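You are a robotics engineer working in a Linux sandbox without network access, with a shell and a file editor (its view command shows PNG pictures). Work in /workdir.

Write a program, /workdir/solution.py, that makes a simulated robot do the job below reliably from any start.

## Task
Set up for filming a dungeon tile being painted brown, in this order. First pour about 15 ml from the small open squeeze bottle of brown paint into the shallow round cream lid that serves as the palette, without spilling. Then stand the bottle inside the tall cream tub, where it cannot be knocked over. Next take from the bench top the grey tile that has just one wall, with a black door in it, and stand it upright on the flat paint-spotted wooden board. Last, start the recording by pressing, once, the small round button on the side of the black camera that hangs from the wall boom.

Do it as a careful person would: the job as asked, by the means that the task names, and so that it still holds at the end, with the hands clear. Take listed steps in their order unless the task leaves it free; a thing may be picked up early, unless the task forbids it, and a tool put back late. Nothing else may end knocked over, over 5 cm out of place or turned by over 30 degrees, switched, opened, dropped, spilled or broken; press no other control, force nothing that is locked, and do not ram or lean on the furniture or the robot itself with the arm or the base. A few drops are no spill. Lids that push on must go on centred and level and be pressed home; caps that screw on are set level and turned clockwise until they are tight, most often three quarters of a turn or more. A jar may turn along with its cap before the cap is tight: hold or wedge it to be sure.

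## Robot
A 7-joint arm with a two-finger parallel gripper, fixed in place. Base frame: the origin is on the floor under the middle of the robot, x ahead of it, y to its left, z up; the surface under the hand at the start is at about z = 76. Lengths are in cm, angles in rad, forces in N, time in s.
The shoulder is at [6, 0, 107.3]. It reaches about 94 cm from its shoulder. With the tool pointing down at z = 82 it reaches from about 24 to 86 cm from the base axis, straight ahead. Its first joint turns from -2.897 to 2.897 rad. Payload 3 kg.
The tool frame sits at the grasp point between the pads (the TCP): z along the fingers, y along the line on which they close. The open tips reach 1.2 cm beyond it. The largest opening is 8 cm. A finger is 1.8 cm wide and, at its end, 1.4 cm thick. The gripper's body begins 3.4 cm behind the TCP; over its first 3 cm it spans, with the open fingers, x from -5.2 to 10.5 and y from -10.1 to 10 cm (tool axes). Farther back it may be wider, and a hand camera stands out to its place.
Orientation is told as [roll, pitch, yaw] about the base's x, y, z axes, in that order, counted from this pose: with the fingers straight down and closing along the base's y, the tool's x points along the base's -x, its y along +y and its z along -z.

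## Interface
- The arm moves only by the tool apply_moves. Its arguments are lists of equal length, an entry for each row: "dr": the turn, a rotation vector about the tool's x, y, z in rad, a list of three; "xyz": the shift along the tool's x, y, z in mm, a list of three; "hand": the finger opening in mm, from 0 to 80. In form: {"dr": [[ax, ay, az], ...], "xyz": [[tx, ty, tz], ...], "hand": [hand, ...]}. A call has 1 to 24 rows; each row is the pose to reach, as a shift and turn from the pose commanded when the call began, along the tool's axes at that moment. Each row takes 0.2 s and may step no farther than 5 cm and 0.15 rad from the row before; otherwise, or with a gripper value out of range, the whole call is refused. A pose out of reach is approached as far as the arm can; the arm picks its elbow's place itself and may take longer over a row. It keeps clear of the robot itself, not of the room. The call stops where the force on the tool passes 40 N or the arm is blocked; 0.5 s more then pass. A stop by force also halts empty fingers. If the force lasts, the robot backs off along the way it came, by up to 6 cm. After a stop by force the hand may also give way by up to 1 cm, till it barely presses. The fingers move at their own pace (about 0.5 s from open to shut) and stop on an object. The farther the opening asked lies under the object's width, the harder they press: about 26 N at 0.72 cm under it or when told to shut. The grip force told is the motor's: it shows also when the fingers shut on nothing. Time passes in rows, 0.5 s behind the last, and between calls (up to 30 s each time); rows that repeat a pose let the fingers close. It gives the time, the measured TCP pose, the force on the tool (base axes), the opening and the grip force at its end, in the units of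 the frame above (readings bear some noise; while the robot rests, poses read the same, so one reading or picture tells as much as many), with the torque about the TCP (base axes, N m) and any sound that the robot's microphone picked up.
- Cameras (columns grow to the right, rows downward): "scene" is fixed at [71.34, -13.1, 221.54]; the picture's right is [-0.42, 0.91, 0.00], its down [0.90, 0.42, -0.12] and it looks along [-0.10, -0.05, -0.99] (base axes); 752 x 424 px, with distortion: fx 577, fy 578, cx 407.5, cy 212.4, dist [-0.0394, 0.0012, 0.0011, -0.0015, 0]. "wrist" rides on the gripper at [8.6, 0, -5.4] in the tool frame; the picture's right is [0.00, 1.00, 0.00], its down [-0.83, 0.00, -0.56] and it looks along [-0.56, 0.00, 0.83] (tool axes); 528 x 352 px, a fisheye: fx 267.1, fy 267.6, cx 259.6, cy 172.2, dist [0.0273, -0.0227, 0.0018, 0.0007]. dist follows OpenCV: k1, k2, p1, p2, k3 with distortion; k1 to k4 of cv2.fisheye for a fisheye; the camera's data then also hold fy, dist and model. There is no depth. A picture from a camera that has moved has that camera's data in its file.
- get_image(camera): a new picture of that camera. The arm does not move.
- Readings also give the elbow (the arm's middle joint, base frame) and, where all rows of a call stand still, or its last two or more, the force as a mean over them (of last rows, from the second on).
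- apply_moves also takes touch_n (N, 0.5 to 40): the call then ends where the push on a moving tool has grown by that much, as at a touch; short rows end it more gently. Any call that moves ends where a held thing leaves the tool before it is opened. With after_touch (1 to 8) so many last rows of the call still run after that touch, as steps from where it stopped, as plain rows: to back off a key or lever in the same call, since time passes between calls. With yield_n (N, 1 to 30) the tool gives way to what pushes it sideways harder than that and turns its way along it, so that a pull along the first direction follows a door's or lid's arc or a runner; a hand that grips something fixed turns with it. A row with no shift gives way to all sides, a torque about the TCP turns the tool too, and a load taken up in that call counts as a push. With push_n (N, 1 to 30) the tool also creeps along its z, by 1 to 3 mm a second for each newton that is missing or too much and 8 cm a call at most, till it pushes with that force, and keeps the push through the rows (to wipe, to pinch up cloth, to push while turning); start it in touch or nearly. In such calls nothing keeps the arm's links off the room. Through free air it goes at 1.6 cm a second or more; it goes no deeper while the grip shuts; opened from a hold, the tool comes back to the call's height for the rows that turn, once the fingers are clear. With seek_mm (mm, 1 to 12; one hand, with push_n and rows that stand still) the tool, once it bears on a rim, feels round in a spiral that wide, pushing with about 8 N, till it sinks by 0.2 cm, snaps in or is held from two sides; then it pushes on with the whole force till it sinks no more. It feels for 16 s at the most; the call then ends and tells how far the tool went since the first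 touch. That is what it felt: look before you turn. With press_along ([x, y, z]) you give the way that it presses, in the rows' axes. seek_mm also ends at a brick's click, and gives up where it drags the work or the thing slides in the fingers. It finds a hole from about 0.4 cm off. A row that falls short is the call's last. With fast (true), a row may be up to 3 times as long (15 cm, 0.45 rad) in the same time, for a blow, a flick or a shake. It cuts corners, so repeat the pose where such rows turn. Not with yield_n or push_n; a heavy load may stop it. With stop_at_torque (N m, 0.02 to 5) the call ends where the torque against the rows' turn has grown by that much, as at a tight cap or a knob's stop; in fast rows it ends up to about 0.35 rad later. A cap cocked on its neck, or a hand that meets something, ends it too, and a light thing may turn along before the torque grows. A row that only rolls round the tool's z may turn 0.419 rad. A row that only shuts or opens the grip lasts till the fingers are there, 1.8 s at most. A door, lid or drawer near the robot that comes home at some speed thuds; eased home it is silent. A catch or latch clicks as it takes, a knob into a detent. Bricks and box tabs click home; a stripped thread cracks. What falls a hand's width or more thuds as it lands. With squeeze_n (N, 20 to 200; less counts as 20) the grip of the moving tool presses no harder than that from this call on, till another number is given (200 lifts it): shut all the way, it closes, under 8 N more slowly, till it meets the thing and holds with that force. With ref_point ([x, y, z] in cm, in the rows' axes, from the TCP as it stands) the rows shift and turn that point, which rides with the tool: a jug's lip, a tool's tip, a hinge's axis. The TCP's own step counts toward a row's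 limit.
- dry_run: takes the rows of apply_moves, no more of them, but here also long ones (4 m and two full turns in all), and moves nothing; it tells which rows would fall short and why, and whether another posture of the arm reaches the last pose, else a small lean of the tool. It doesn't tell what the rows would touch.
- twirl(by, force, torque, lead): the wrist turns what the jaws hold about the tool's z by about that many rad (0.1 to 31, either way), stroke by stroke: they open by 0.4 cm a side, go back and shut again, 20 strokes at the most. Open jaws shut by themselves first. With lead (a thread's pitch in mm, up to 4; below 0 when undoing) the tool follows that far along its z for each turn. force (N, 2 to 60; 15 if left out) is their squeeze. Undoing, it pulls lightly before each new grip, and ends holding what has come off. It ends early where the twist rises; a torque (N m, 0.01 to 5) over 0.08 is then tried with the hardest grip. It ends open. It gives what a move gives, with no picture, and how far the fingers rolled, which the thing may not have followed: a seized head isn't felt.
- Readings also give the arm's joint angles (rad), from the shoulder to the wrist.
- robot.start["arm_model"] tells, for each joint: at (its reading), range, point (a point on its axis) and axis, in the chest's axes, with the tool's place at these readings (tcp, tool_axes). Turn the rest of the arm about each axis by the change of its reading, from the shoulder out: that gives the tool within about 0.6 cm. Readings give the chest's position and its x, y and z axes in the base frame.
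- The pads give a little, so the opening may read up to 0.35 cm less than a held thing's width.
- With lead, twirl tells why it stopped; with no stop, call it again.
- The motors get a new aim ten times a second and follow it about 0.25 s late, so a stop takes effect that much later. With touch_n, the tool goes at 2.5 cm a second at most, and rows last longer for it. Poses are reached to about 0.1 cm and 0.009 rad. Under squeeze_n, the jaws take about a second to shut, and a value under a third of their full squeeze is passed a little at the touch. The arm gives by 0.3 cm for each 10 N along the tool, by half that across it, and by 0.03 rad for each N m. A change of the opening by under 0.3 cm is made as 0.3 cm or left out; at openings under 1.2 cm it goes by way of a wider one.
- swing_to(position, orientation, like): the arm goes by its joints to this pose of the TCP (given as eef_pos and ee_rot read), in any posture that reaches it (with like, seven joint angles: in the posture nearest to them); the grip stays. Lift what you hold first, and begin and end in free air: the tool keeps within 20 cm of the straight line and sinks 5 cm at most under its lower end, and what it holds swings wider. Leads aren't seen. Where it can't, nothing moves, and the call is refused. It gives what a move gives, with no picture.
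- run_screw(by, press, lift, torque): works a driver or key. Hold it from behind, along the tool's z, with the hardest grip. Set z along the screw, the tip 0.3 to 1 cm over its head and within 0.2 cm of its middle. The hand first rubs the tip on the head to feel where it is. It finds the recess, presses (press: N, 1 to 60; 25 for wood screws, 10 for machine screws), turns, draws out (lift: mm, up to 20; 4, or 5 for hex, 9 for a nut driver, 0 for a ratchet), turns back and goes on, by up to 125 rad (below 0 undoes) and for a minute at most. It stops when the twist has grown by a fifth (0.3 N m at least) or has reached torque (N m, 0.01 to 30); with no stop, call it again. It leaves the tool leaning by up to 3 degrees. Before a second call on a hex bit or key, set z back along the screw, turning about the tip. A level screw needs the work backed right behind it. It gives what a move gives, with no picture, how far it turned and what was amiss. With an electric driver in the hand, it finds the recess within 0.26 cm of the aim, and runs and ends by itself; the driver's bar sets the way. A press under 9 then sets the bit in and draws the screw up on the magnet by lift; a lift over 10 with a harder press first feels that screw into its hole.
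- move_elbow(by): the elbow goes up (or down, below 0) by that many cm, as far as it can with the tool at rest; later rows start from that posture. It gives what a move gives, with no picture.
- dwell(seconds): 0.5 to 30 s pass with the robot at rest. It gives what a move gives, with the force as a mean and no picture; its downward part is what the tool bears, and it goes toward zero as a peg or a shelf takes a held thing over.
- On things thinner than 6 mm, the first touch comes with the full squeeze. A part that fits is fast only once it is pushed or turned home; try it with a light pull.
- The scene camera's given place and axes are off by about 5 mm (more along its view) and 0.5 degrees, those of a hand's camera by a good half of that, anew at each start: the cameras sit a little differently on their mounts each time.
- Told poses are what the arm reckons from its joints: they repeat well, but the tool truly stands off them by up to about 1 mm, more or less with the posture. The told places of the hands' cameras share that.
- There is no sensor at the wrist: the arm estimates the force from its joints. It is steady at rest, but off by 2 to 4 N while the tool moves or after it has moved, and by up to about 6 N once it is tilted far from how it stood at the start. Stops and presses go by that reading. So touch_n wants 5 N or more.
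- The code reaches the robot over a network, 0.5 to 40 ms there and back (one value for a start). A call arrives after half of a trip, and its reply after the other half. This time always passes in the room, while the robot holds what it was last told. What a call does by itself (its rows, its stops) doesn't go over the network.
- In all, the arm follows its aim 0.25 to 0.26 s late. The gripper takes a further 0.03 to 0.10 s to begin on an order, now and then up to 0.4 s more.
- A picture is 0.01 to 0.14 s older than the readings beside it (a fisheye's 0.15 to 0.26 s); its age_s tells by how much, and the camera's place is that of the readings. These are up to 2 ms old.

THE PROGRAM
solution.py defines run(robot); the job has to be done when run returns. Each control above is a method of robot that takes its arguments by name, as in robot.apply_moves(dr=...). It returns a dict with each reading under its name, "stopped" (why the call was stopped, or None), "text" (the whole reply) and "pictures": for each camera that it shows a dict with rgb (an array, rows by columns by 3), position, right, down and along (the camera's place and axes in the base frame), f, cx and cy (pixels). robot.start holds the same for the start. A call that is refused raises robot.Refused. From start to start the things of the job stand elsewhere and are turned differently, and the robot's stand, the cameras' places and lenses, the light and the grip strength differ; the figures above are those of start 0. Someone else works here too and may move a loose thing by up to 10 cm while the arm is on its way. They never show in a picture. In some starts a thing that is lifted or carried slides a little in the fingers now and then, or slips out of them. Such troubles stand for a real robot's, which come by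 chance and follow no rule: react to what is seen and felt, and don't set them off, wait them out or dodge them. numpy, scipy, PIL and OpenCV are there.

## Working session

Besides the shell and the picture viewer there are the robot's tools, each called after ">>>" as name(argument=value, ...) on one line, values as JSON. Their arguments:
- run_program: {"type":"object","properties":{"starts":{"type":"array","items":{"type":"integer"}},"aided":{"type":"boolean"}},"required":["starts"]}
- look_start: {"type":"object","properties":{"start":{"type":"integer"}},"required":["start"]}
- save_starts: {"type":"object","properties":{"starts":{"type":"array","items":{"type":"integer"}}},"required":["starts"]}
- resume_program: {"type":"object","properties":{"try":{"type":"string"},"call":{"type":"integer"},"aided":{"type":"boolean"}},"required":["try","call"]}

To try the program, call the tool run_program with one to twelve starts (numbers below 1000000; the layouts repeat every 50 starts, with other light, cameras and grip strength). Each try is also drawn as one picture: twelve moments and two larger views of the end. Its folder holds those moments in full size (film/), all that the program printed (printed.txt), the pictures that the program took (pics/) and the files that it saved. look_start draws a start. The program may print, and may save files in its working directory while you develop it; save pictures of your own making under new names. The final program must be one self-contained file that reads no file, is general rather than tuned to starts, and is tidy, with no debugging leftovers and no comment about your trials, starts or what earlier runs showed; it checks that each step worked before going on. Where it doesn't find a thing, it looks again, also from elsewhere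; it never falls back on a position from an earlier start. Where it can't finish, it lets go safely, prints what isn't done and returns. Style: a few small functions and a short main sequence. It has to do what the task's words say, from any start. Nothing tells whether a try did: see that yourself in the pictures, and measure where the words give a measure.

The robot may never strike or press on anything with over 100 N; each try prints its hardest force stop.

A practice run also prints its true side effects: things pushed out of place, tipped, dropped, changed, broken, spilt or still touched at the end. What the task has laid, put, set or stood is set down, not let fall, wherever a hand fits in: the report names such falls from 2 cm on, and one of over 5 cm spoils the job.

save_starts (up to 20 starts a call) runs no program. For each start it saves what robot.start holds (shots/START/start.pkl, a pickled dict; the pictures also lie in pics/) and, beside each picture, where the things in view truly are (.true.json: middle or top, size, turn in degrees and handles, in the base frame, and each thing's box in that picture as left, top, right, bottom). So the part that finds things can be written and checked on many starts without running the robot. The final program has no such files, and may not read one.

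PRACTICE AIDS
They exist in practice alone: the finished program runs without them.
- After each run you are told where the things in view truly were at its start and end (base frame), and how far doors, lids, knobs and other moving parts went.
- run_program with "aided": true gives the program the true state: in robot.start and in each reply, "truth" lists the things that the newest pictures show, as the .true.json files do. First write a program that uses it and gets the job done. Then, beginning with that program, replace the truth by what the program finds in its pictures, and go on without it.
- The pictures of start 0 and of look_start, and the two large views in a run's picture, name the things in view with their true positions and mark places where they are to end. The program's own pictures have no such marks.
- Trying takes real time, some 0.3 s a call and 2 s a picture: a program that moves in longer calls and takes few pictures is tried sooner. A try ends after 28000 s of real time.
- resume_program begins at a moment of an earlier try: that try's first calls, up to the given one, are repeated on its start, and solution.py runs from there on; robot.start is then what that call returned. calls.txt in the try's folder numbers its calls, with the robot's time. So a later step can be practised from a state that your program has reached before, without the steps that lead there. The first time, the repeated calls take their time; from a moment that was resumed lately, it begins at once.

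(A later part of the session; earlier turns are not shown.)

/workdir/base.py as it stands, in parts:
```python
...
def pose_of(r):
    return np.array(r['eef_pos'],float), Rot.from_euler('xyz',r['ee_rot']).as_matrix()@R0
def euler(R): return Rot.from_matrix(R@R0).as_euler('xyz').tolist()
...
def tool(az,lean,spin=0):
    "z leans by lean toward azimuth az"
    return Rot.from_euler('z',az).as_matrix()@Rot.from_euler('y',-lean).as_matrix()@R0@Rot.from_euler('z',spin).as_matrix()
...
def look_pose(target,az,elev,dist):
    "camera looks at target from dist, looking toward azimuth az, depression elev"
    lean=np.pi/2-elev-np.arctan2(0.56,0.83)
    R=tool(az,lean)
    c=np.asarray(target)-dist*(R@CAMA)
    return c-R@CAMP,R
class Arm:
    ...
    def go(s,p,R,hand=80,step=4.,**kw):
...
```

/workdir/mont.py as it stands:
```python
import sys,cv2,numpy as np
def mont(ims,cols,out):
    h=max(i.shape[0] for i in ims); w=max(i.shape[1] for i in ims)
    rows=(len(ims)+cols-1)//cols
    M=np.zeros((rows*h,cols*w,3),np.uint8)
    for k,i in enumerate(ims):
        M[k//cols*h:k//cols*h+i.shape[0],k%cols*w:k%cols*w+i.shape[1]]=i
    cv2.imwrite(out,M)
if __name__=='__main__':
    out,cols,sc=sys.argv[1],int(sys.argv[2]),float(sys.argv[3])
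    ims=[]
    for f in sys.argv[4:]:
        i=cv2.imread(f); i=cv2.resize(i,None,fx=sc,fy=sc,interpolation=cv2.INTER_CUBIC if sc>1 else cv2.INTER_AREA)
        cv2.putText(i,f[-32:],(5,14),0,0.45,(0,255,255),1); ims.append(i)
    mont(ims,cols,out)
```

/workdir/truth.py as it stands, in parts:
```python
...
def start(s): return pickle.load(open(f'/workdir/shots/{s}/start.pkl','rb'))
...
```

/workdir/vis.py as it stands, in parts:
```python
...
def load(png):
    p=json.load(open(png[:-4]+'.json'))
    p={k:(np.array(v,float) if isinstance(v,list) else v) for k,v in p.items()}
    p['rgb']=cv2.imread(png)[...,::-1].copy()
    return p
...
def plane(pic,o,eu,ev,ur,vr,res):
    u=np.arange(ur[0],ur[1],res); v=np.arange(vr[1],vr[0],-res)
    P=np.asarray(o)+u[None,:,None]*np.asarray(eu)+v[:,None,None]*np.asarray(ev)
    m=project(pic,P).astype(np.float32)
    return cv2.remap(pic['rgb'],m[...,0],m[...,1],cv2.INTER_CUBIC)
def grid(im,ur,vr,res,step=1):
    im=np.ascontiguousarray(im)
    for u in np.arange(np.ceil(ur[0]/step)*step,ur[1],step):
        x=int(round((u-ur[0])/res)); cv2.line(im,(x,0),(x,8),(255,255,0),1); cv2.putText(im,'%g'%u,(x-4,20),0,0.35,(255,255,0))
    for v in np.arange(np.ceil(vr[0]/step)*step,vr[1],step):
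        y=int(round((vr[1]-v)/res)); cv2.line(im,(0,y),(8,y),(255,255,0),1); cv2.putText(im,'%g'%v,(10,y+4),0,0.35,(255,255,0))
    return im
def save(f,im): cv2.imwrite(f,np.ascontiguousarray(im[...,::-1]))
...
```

View /workdir/v/a.png

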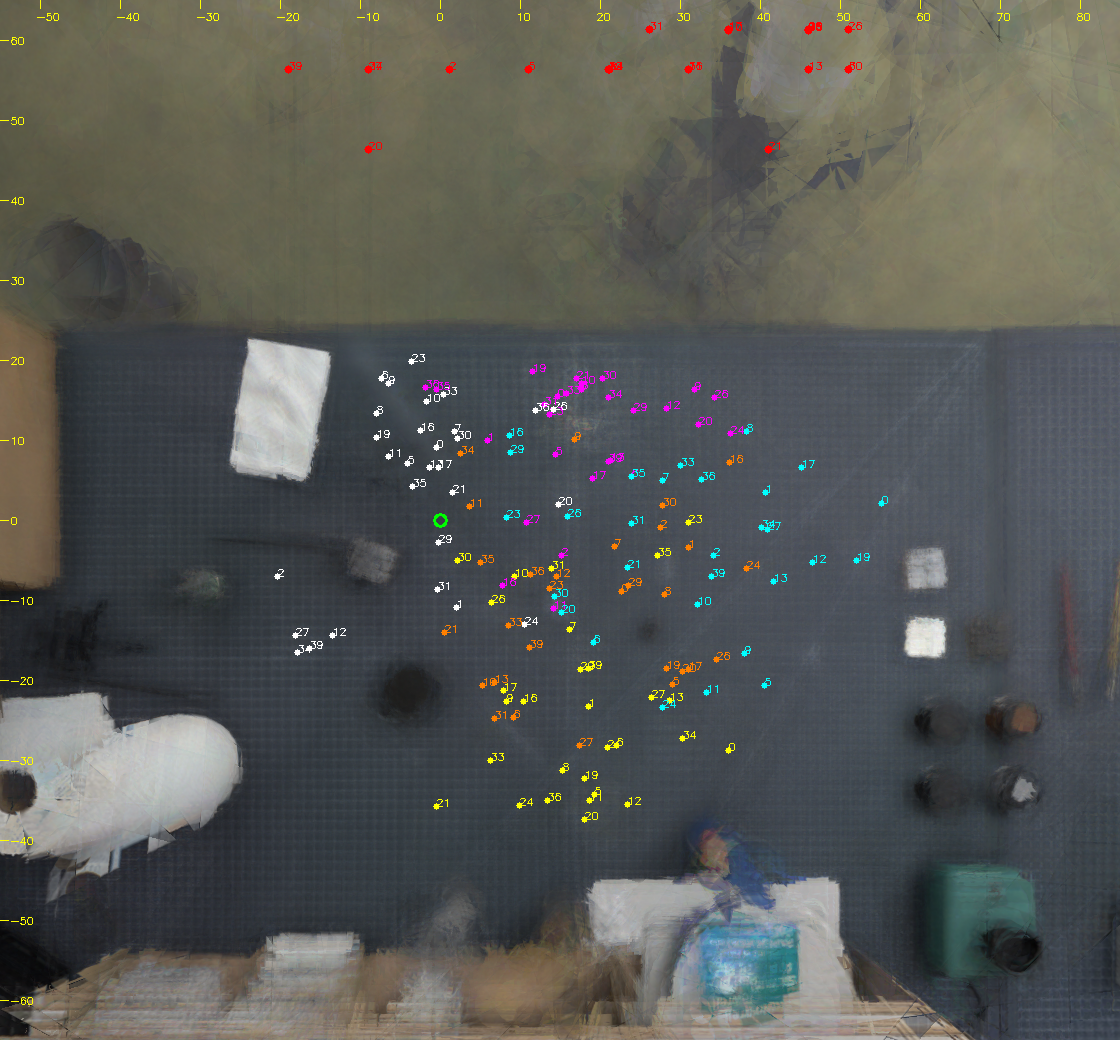

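```bash
cd /workdir; cat > kin.py <<'E'
class Kin:
    def __init__(s,start):
        m=start['arm_model']; C=np.array(start['chest axes']).T; c=np.array(start['chest position'])
        s.at=np.array(m['at']); s.lo,s.hi=np.array(m['range']).T
        s.axis=np.array(m['axis'])@C.T; s.axis/=np.linalg.norm(s.axis,axis=1)[:,None]; s.point=np.array(m['point'])@C.T+c
        s.tcp=C@m['tcp']+c; s.R=Rot.from_matrix(C@np.array(m['tool_axes']).T).as_matrix()
    def links(s,q):
        q=np.atleast_2d(q); R=np.tile(np.eye(3),(len(q),1,1)); t=np.zeros((len(q),3)); out=[]
        for j in range(7):
            Q=Rot.from_rotvec(np.outer(q[:,j]-s.at[j],s.axis[j])).as_matrix()
            t=t+np.einsum('nij,nj->ni',R,s.point[j]-Q@s.point[j]); R=R@Q; out.append((R,t))
        return out
    def fk(s,q):
        R,t=s.links(q)[-1]; return R@s.tcp+t,R@s.R
    def jac(s,q):
        L=s.links(q); R,t=L[-1]; p=R@s.tcp+t
        a=np.stack([R@s.axis[j] for j,(R,t) in enumerate(L)],1); o=np.stack([R@s.point[j]+t for j,(R,t) in enumerate(L)],1)
        return p,L[-1][0]@s.R,np.concatenate([np.cross(a,p[:,None]-o)/30,a],2).transpose(0,2,1)
    def ik(s,p,R,q,iters=40,margin=0.05):
        q=np.array(np.atleast_2d(q),float)
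        for _ in range(iters):
            P,Q,J=s.jac(q)
            e=np.concatenate([(p-P)/30,Rot.from_matrix(R@Q.transpose(0,2,1)).as_rotvec()],1)
            d=(J.transpose(0,2,1)@np.linalg.solve(J@J.transpose(0,2,1)+1e-3*np.eye(6),e[...,None]))[...,0]
            d/=np.maximum(1,np.abs(d).max(1)/0.4)[:,None]
            q=np.clip(q+d,s.lo+margin,s.hi-margin)
        return q,np.linalg.norm(e,axis=1)<3e-3
E
cat > ex2.py <<'E'
def run(robot):
    a=Arm(robot); K=Kin(robot.start)
    T={t['name']:t for t in robot.start['truth']}
    def q(): return np.array(a.last['joint angles'])
    def view(name,c,az,el,d,snap=True):
        p,R=look_pose(c,az,np.radians(el),d)
        q0=q(); p0,Ra=pose_of(a.last); qq=q0
        for t in np.linspace(0,1,20):
            qq,ok=K.ik(p0+t*(p-p0),Ra@Rot.from_rotvec(t*Rot.from_matrix(Ra.T@R).as_rotvec()).as_matrix(),qq,5)
        r=a.go(p,R); print(name,p.round(2),r['eef_pos'],'\n  pred',qq[0].round(3),'\n  got ',q(),K.fk(q())[0].round(2))
        if snap: robot.get_image(camera='wrist')
    k=np.array([61.3,-46.1,103.5])
    view('boom',k+[12,0,15],-1.23,5,50)
    view('boom',k+[12,0,15],-1.57,5,45)
    view('boom',k+[12,0,20],-1.57,-10,40)
    view('boom',k+[2,0,6],-1.57,0,30)
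    view('boom',k+[2,0,6],-1.0,0,30)
    view('boom',k+[0,-2,3],-0.5,0,28)
    view('boom',k+[0,-2,0],-0.3,35,28)
    l=np.array(T['palette lid']['centre'])
    view('lid',l,-0.7,60,35)
    view('lid',l,-0.7,45,18)
    view('lid',l,-0.7,30,18)
    view('lid',l,-0.7,60,35)
    p,R=np.array([50,0,110.]),tool(0,0.5)
    for d in (0,0.5,-0.5):
        like,ok=K.ik(p,R,[d,-0.3,-d,2,0,1.4,0]); t0=a.last['time_s']
        a.last=robot.swing_to(position=p.tolist(),orientation=euler(R),like=like[0].tolist())
        print('swing',like[0].round(3),q(),a.last['time_s']-t0,a.last['eef_pos'])
        robot.get_image(camera='scene')
        for i in range(2):
            a.go(p+[3,0,0],R); a.go(p,R); print('   after',q())
    print(a.last['text'])
    r=robot.dry_run(dr=[[0,0,0]],xyz=[[0,0,900]],hand=[80]); print(r)
E
cat base.py kin.py ex2.py > solution.py
```

```text
(no output)
```

>>> run_program(starts=[0], aided=true)

```text
start 0: the program ran to its end; ended at 40 s after 41 calls; force stops 0; side effects: none; picture: runs/005_start0/film.png
truly, at the start (base frame, cm): earth stone paint bottle middle [70.2, -23.4, 81.1], turned -121.0 degrees; palette lid middle [52.2, -46.6, 76.9], turned -87.0 degrees; cream mixing tub middle [90.1, -10.1, 80.0], turned 88.0 degrees; single doorway tile middle [59.2, 9.1, 78.9], turned -145.0 degrees; drying board middle [45.8, -31.4, 76.3], turned -12.0 degrees; overhead camera record key middle [61.3, -46.1, 103.5], slid to -0.0 (shut 0.0, open 0.2)
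truly, at the end (base frame, cm): earth stone paint bottle middle [70.2, -23.4, 81.1], turned -121.0 degrees; palette lid middle [52.2, -46.6, 76.9], turned -87.0 degrees; cream mixing tub middle [90.1, -10.1, 80.0], turned 88.0 degrees; single doorway tile middle [59.2, 9.1, 78.9], turned -145.0 degrees; drying board middle [45.8, -31.4, 76.3], turned -12.0 degrees; overhead camera record key middle [61.3, -46.1, 103.5], slid to -0.0 (shut 0.0, open 0.2); grey floor tile middle [68.0, 14.0, 76.4], turned -85.0 degrees
truly, parts that move: overhead camera record key slides from 0 (shut) to 2 (open) mm: -0 at the start, -0 to -0 on the way, -0 at the end; overhead camera turns from -35 (shut) to 35 (open) degrees: -35 at the start, -35 to -35 on the way, -35 at the end; camera boom turns from -12 (shut) to 75 (open) degrees: -12 at the start, -12 to -12 on the way, -12 at the end
6]]
swing [-0.    -0.573 -0.     2.73   0.     0.484 -0.   ] [-2.00e-03 -5.72e-01  2.00e-03  2.73e+00 -5.00e-03  4.85e-01  5.00e-03] 3.5 [50.01, -0.01, 109.97]
   after [ 2.000e-03 -5.780e-01 -2.000e-03  2.733e+00 -2.000e-03  4.820e-01
  3.000e-03]
   after [ 2.000e-03 -5.740e-01 -2.000e-03  2.735e+00 -2.000e-03  4.780e-01
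  3.000e-03]
swing [ 0.312 -0.599 -0.334  2.718 -0.368  0.517  0.262] [ 0.316 -0.6   -0.339  2.721 -0.377  0.513  0.269] 1.1999999999999993 [49.98, 0.01, 109.96]
   after [ 0.316 -0.597 -0.34   2.719 -0.365  0.51   0.253]
   after [ 0.305 -0.6   -0.326  2.721 -0.361  0.515  0.262]
swing [-0.312 -0.599  0.334  2.718  0.368  0.517 -0.263] [-0.314 -0.599  0.335  2.719  0.374  0.517 -0.265] 1.7999999999999972 [49.99, -0.04, 109.97]
   after [-0.311 -0.599  0.332  2.717  0.361  0.518 -0.257]
   after [-0.305 -0.597  0.328  2.719  0.356  0.513 -0.251]
time_s: 39.5
eef_pos: [50.03, 0.04, 109.99]
ee_rot: [-0.004, -0.501, 0.0]
force: [0.4, 0.6, -1.3]
moment: [0.02, -0.04, 0.06]
finger_gap: 7.99
gripper_force: 0.0
joint angles: [-0.305, -0.597, 0.328, 2.719, 0.356, 0.513, -0.251]
elbow: [-4.01, 5.9, 137.8]
joints allow a turn about the tool's z of: [2.793, -4.363]
chest position: [0.01, 0.01, 107.31]
chest axes: [[1.0, 0.0, 0.0], [0.0, 1.0, 0.0], [0.0, 0.0, 1.0]]
{'stopped': None, 'text': 'would fall short: row 1 (row 1: joint 2 at its end (1 is at the shoulder); short by 24.7 cm and 0.0 rad; no clear posture reaches the last pose from here)', 'would fall short': 'row 1 (row 1: joint 2 at its end (1 is at the shoulder); short by 24.7 cm and 0.0 rad; no clear posture reaches the last pose from here)', 'truth': [{'name': 'earth stone paint bottle', 'centre': [70.2, -23.4, 81.1], 'size': [3.2, 3.2, 10.1], 'yaw': -121.0, 'tilt': 0, 'foot_top_z': [76.0, 86.1]}, {'name': 'palette lid', 'centre': [52.2, -46.6, 76.9], 'size': [5.8, 5.8, 1.8], 'yaw': -87.0, 'tilt': 0, 'foot_top_z': [76.0, 77.7]}, {'name': 'cream mixing tub', 'centre': [90.1, -10.1, 80.0], 'size': [7.4, 7.2, 8.0], 'yaw': 88.0, 'tilt': 0, 'foot_top_z': [76.0, 84.0]}, {'name': 'single doorway tile', 'centre': [59.2, 9.1, 78.9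], 'size': [5.1, 5.1, 5.9], 'yaw': -145.0, 'tilt': 0, 'foot_top_z': [76.0, 81.9]}, {'name': 'drying board', 'centre': [45.8, -31.4, 76.3], 'size': [14.0, 11.0, 0.6], 'yaw': -12.0, 'tilt': 0, 'foot_top_z': [76.0, 76.6]}, {'name': 'grey floor tile', 'centre': [68.0, 14.0, 76.4], 'size': [5.1, 5.1, 0.9], 'yaw': -85.0, 'tilt': 0, 'foot_top_z': [76.0, 76.9]}], 'pictures': {}}
```

```bash
cd /workdir; head -34 runs/005_start0/printed.txt; python3 mont.py v/a.png 3 1 $(ls runs/005_start0/pics/*wrist.png | sed -n '2,8p;10,11p')
```

```text
boom [ 59.86  -8.21 126.14] [59.86, -8.21, 126.17] 
  pred [-0.391 -0.248  0.425  2.029 -0.82   1.162  1.541] 
  got  [-0.387 -0.251  0.422  2.033 -0.82   1.154  1.543] [[ 59.89  -8.1  126.19]]
boom [ 73.27 -10.88 125.71] [73.24, -10.9, 125.59] 
  pred [-0.253  0.436  0.475  1.211 -1.072  1.697  1.716] 
  got  [-0.251  0.436  0.471  1.213 -1.068  1.696  1.714] [[ 73.26 -10.91 125.51]]
boom [ 73.28 -15.14 122.21] [73.28, -15.15, 122.25] 
  pred [-0.255  0.41   0.401  1.414 -1.29   1.615  1.835] 
  got  [-0.244  0.412  0.389  1.41  -1.286  1.616  1.836] [[ 73.31 -15.11 122.24]]
boom [ 63.28 -25.39 113.61] [63.2, -25.36, 113.65] 
  pred [-0.502  0.126  0.322  1.925 -1.125  1.187  1.897] 
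  got  [-0.485  0.122  0.304  1.929 -1.122  1.183  1.895] [[ 63.21 -25.34 113.58]]
boom [ 52.11 -28.67 113.61] [52.1, -28.64, 113.63] 
  pred [-0.65  -0.294  0.066  2.446 -1.4    0.333  1.647] 
  got  [-0.693 -0.297  0.106  2.447 -1.386  0.321  1.641] [[ 52.14 -28.6  113.67]]
boom [ 44.88 -39.13 110.61] [44.95, -39.17, 110.58] 
  pred [ 0.539 -0.362 -1.465  2.164 -2.467 -0.191  1.942] 
  got  [ 0.55  -0.36  -1.466  2.155 -2.508 -0.19   1.988] [[ 45.01 -39.13 110.59]]
boom [ 48.91 -44.27 117.6 ] [48.83, -44.21, 117.59] 
  pred [ 2.441 -0.141 -2.812  1.435 -2.812 -0.526  2.027] 
  got  [ 0.902 -0.815 -1.361  1.871 -0.792  1.143 -0.01 ] [[ 48.82 -44.2  117.66]]
lid [ 45.09 -40.61 101.22] [45.11, -40.6, 101.3] 
  pred [ 1.074 -0.698 -1.675  1.981 -0.729  1.259  0.392] 
  got  [ 1.077 -0.707 -1.672  1.976 -0.733  1.271  0.394] [[ 45.11 -40.57 101.28]]
lid [ 49.71 -44.5   85.97] [49.73, -44.52, 86.0] 
  pred [ 1.32  -0.896 -2.058  1.992 -1.157  0.778  0.601] 
  got  [ 1.328 -0.885 -2.068  1.991 -1.145  0.773  0.604] [[ 49.68 -44.55  85.97]]
lid [ 48.   -43.06  84.82] [47.96, -43.08, 84.79] 
  pred [ 1.285 -0.806 -2.176  2.141 -1.564  0.418  0.956] 
  got  [ 1.274 -0.819 -2.164  2.142 -1.59   0.426  0.965] [[ 47.99 -42.97  84.72]]
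lid [ 45.09 -40.61 101.22] [45.11, -40.65, 101.22] 
  pred [ 1.076 -0.682 -1.684  1.983 -0.714  1.25   0.383] 
  got  [ 1.079 -0.672 -1.693  1.983 -0.698  1.241  0.368] [[ 45.1  -40.63 101.16]]
swing [-0.    -0.573 -0.     2.73   0.     0.484 -0.   ] [-2.00e-03 -5.72e-01  2.00e-03  2.73e+00 -5.00e-03  4.85e-01  5.00e-03] 3.5 [50.01, -0.01, 109.97]
```

View /workdir/v/a.png

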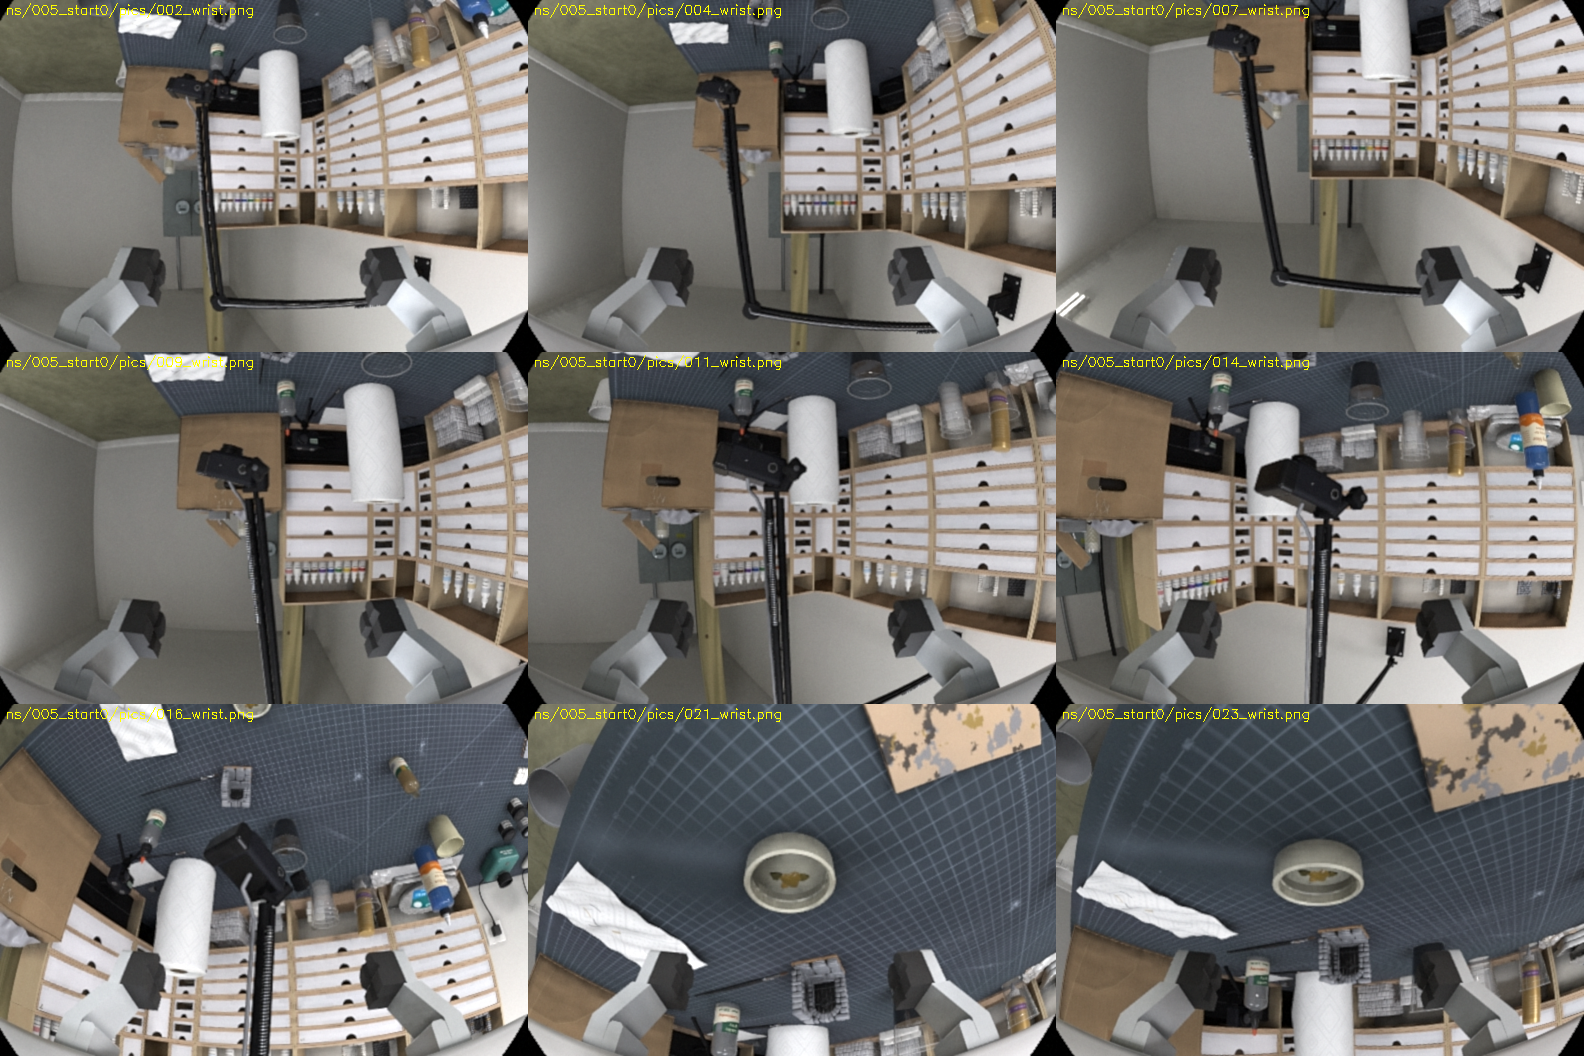

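```bash
cd /workdir; cat >> vis.py <<'E'
def rays(pic,uv):
    K=np.array([[pic['f'],0,pic['cx']],[0,pic['fy'],pic['cy']],[0,0,1.]]); uv=np.asarray(uv,float).reshape(-1,1,2)
    n=(cv2.fisheye.undistortPoints if pic['model']=='fisheye' else cv2.undistortPoints)(uv,K,np.asarray(pic['dist'],float))[:,0]
    d=np.c_[n,np.ones(len(n))]@np.array([pic['right'],pic['down'],pic['along']])
    return d/np.linalg.norm(d,axis=1)[:,None]
def tri(obs):
    A=0;b=0
    for p,uv in obs:
        d=rays(p,uv)[0]; M=np.eye(3)-np.outer(d,d); A=A+M; b=b+M@p['position']
    return np.linalg.solve(A,b)
E
python3 -c "
from vis import *
L=lambda n,r='005':load(f'runs/{r}_start0/pics/{n}.png')
k=np.array([61.3,-46.1,0])
sc=L('000_scene')
print('elbow',tri([(L('002_wrist'),(219,302)),(L('004_wrist'),(750-528,310)),(L('007_wrist'),(1281-1056,277)),(sc,(175,125))])-k)
print('wall',tri([(L('007_wrist'),(1519-1056,290)),(L('014_wrist'),(1392-1056,662-352))])-k)
a=np.array([.94,.33,0]);b=np.array([.33,-.94,0])
K=np.array([61.3,-46.1,103.5])
ims=[grid(plane(L('030_wrist','004'),K,-a,[0,0,1],(-6,10),(-8,10),.03),(-6,10),(-8,10),.03)]
ims+=[grid(plane(L('016_wrist'),K,b,a,(-6,10),(-10,8),.03),(-6,10),(-10,8),.03)]
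ims+=[grid(plane(L('014_wrist'),K-2*a,b,[0,0,1],(-6,10),(-8,10),.03),(-6,10),(-8,10),.03)]
t=np.hstack(ims)
ims=[grid(plane(L('007_wrist'),K+[0,-2.4,0],[1,0,0],[0,0,1],(-15,65),(-8,52),.1),(-15,65),(-8,52),.1,5)]
ims+=[grid(plane(L('021_wrist'),[52.2,-46.6,77.7],[1,0,0],[0,1,0],(-4,4),(-3,3),.01),(-4,4),(-3,3),.01)]
u=np.hstack(ims); w=min(t.shape[1],u.shape[1])
save('v/a.png',(255*(np.vstack([t[:,:w],u[:,:w]])/255.)**0.7).astype(np.uint8))
"
```

```text
elbow [  4.93869361  -4.65593678 145.02252311]
wall [ 64.41031215  -5.39888396 156.01944673]
```

View /workdir/v/a.png

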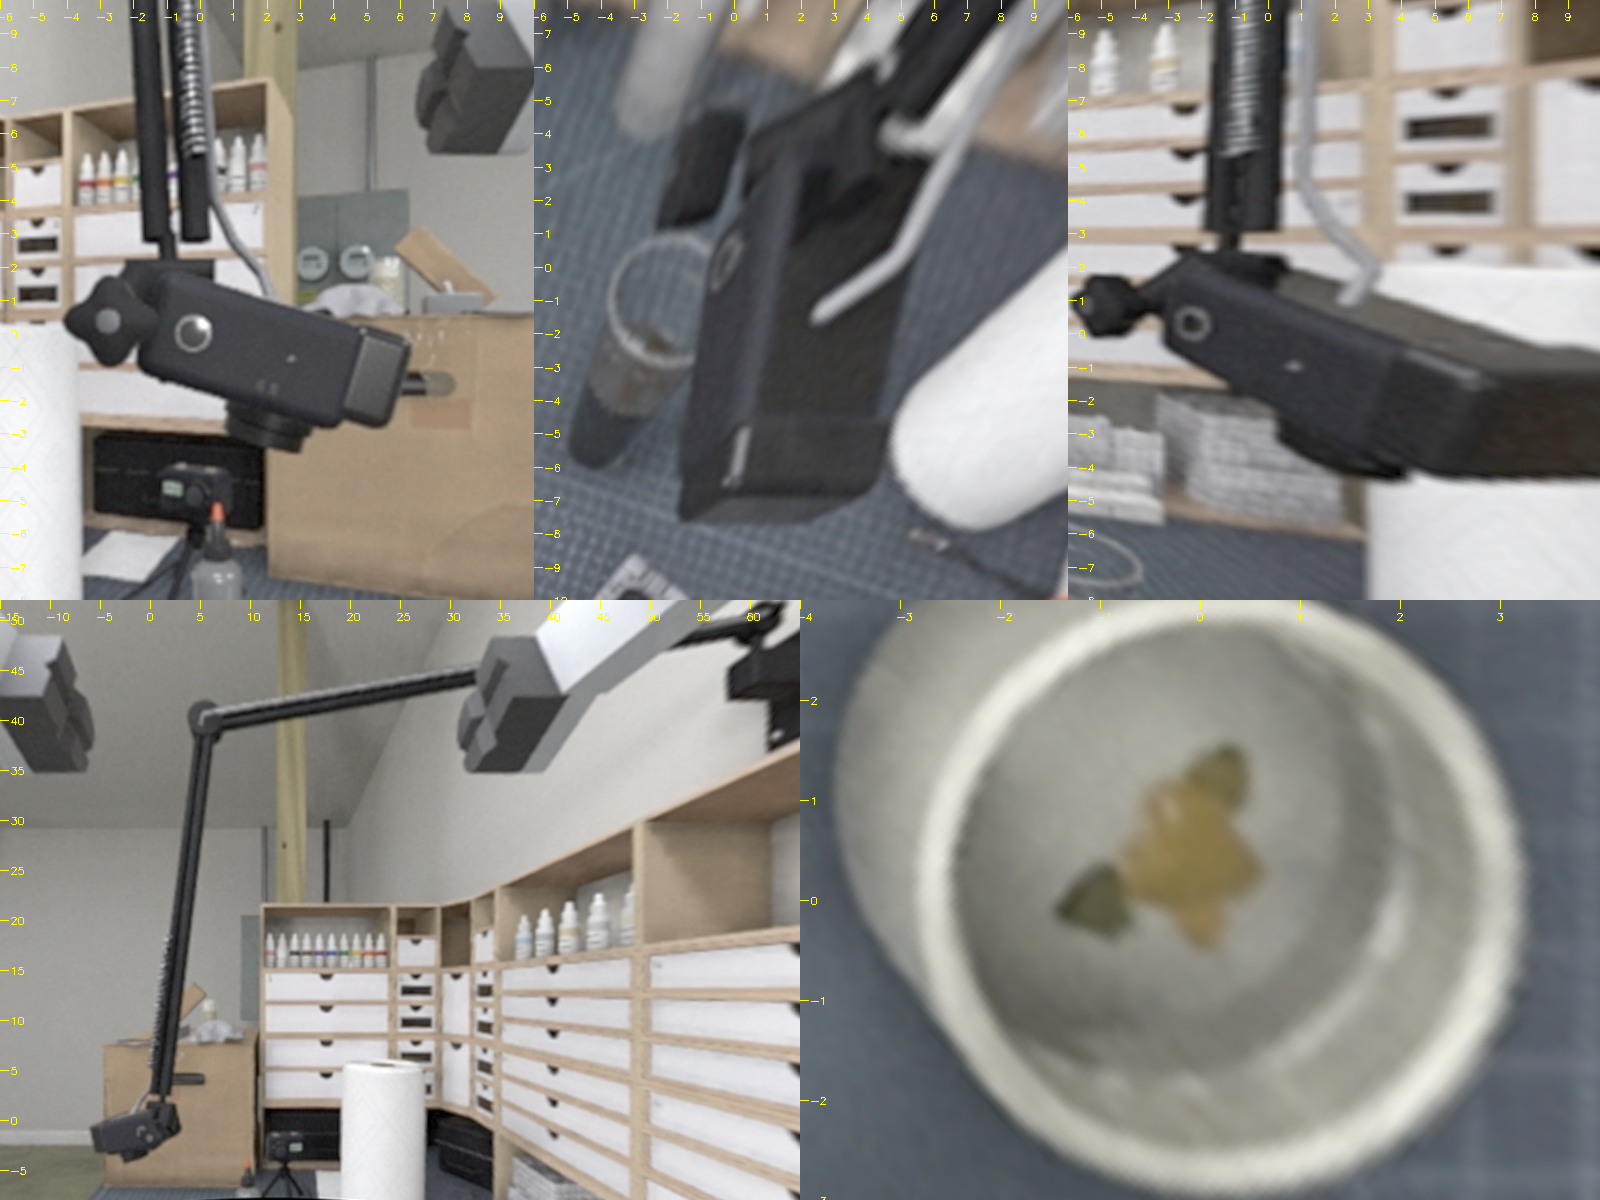

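```bash
cd /workdir; ls runs/005_start0/film; python3 -c "
import cv2;print(cv2.imread('runs/005_start0/film.png').shape)"
```

```text
00_0s.png
01_6s.png
02_12s.png
03_12s.png
04_17s.png
05_25s.png
06_25s.png
07_30s.png
08_36s.png
09_36s.png
10_36s.png
11_40s.png
(1000, 1280, 3)
```

View /workdir/runs/005_start0/film.png

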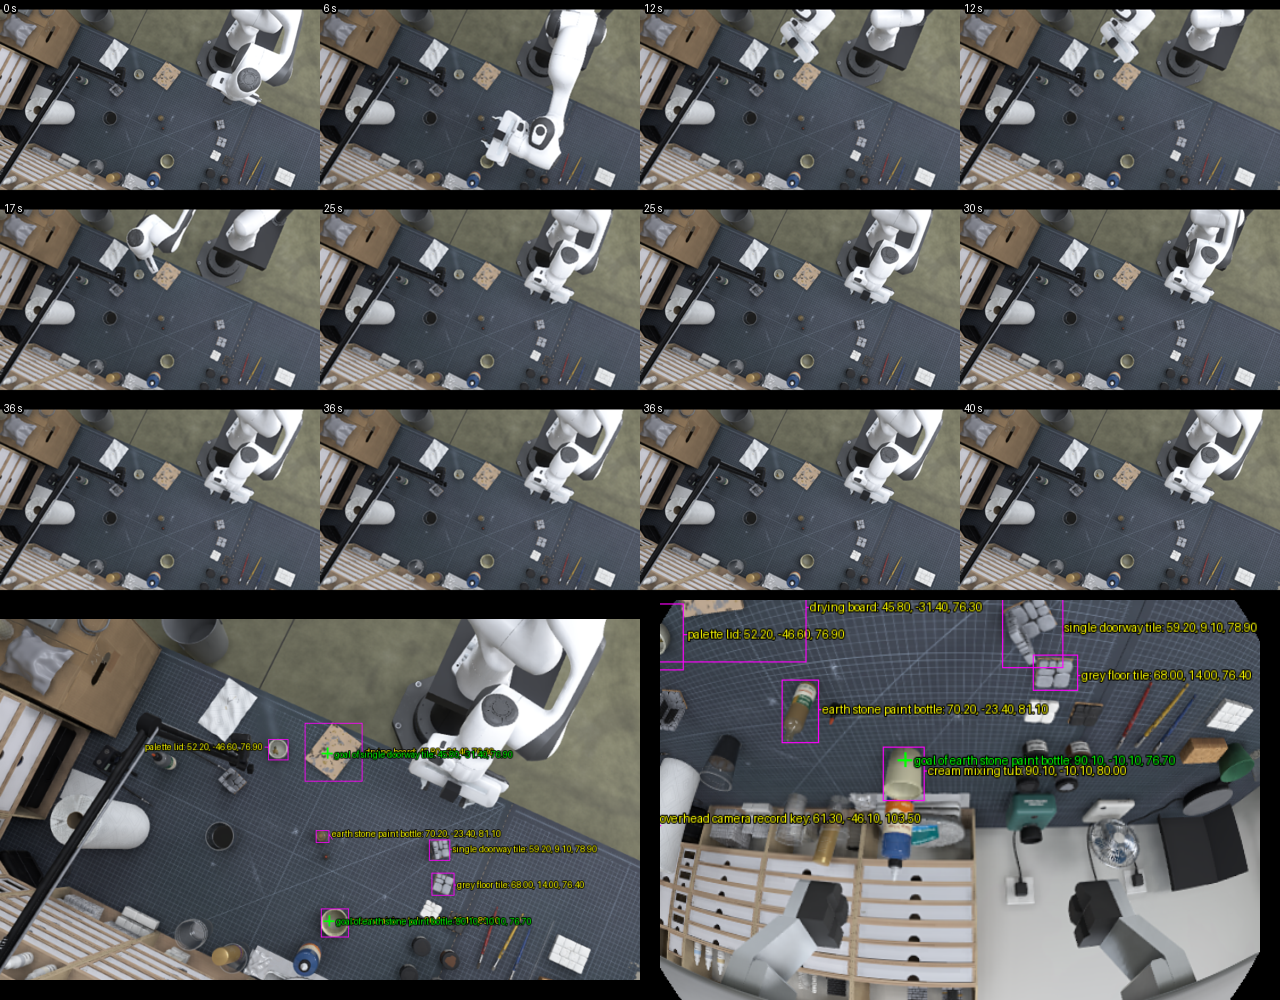

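```bash
cd /workdir; cat > ex3.py <<'E'
def run(robot):
    a=Arm(robot); K=Kin(robot.start); out=[]
    for q in ([0,0.0,0,1.3,0,0.27,0],[0,0.0,0,1.3,0,0.27,-1.57],[0,0.0,0,1.3,1.57,0.0,0],[0,0.0,0,1.3,-1.57,0.0,0],[0,0.0,0,1.3,0,1.84,0]):
        p,R=K.fk(q)
        a.last=robot.swing_to(position=p[0].tolist(),orientation=euler(R[0]),like=q)
        print(q,a.last['joint angles'],a.last['eef_pos'])
        out.append((a.last,robot.get_image(camera='scene')['pictures']['scene']))
        robot.get_image(camera='wrist')
    a.go(*pose_of(a.last),hand=0); robot.dwell(seconds=1)
    robot.get_image(camera='wrist')
    pickle.dump((robot.start,out),open('o.pkl','wb'))
E
cat base.py kin.py ex3.py > solution.py
```

```text
(no output)
```

>>> run_program(starts=[0])

```text
start 0: the program ran to its end; ended at 19 s after 18 calls; force stops 0; side effects: none; picture: runs/006_start0/film.png
truly, at the start (base frame, cm): earth stone paint bottle middle [70.2, -23.4, 81.1], turned -121.0 degrees; palette lid middle [52.2, -46.6, 76.9], turned -87.0 degrees; cream mixing tub middle [90.1, -10.1, 80.0], turned 88.0 degrees; single doorway tile middle [59.2, 9.1, 78.9], turned -145.0 degrees; drying board middle [45.8, -31.4, 76.3], turned -12.0 degrees; overhead camera record key middle [61.3, -46.1, 103.5], slid to -0.0 (shut 0.0, open 0.2)
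truly, at the end (base frame, cm): earth stone paint bottle middle [70.2, -23.4, 81.1], turned -121.0 degrees; palette lid middle [52.2, -46.6, 76.9], turned -87.0 degrees; cream mixing tub middle [90.1, -10.1, 80.0], turned 88.0 degrees; single doorway tile middle [59.2, 9.1, 78.9], turned -145.0 degrees; drying board middle [45.8, -31.4, 76.3], turned -12.0 degrees; overhead camera record key middle [61.3, -46.1, 103.5], slid to -0.0 (shut 0.0, open 0.2)
truly, parts that move: overhead camera record key slides from 0 (shut) to 2 (open) mm: -0 at the start, -0 to -0 on the way, -0 at the end
[0, 0.0, 0, 1.3, 0, 0.27, 0] [0.003, 0.0, -0.003, 1.299, -0.005, 0.274, 0.007] [69.77, -0.01, 165.92]
[0, 0.0, 0, 1.3, 0, 0.27, -1.57] [0.002, -0.002, -0.002, 1.304, -0.003, 0.267, -1.569] [69.72, 0.01, 165.9]
[0, 0.0, 0, 1.3, 1.57, 0.0, 0] [0.002, 0.002, 0.0, 1.297, 1.569, -0.003, 0.002] [69.02, -8.81, 162.65]
[0, 0.0, 0, 1.3, -1.57, 0.0, 0] [0.005, 0.0, -0.003, 1.3, -1.562, 0.005, -0.009] [69.03, 8.81, 162.7]
[0, 0.0, 0, 1.3, 0, 1.84, 0] [0.002, 0.002, -0.003, 1.297, 0.002, 1.843, 0.0] [57.88, -0.01, 136.44]
```

```bash
cd /workdir; cat > m2.py <<'E'
from vis import *
from base import *
st,out=pickle.load(open('runs/006_start0/o.pkl','rb'))
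ims=[]
for r,pic in out[:4]:
    p,R=pose_of(r)
    eu=R[:,2]; ev=R[:,0] if abs(R[2,0])<0.5 else R[:,1]
    print('x' if abs(R[2,0])<0.5 else 'y',R.round(2))
    ur=(-45,4);vr=(-16,16)
    im=plane(pic,p,eu,ev,ur,vr,0.065).copy()
    for u in range(-45,5,5): cv2.line(im,(int((u-ur[0])/.065),0),(int((u-ur[0])/.065),999),(255,0,0),1)
    for v in range(-15,16,5): cv2.line(im,(0,int((vr[1]-v)/.065)),(999,int((vr[1]-v)/.065)),(255,0,0),1)
    ims.append(grid(im,ur,vr,0.065,5))
save('v/a.png',np.vstack([np.hstack(ims[:2]),np.hstack(ims[2:])]))
E
python3 m2.py
```

```text
y [[ 0.  0.  1.]
 [-0.  1. -0.]
 [-1. -0.  0.]]
x [[ 0.  0.  1.]
 [-1. -0.  0.]
 [ 0. -1.  0.]]
x [[ 0.   -0.27  0.96]
 [ 1.   -0.   -0.  ]
 [ 0.    0.96  0.27]]
x [[-0.    0.27  0.96]
 [-1.   -0.   -0.  ]
 [ 0.   -0.96  0.27]]
```

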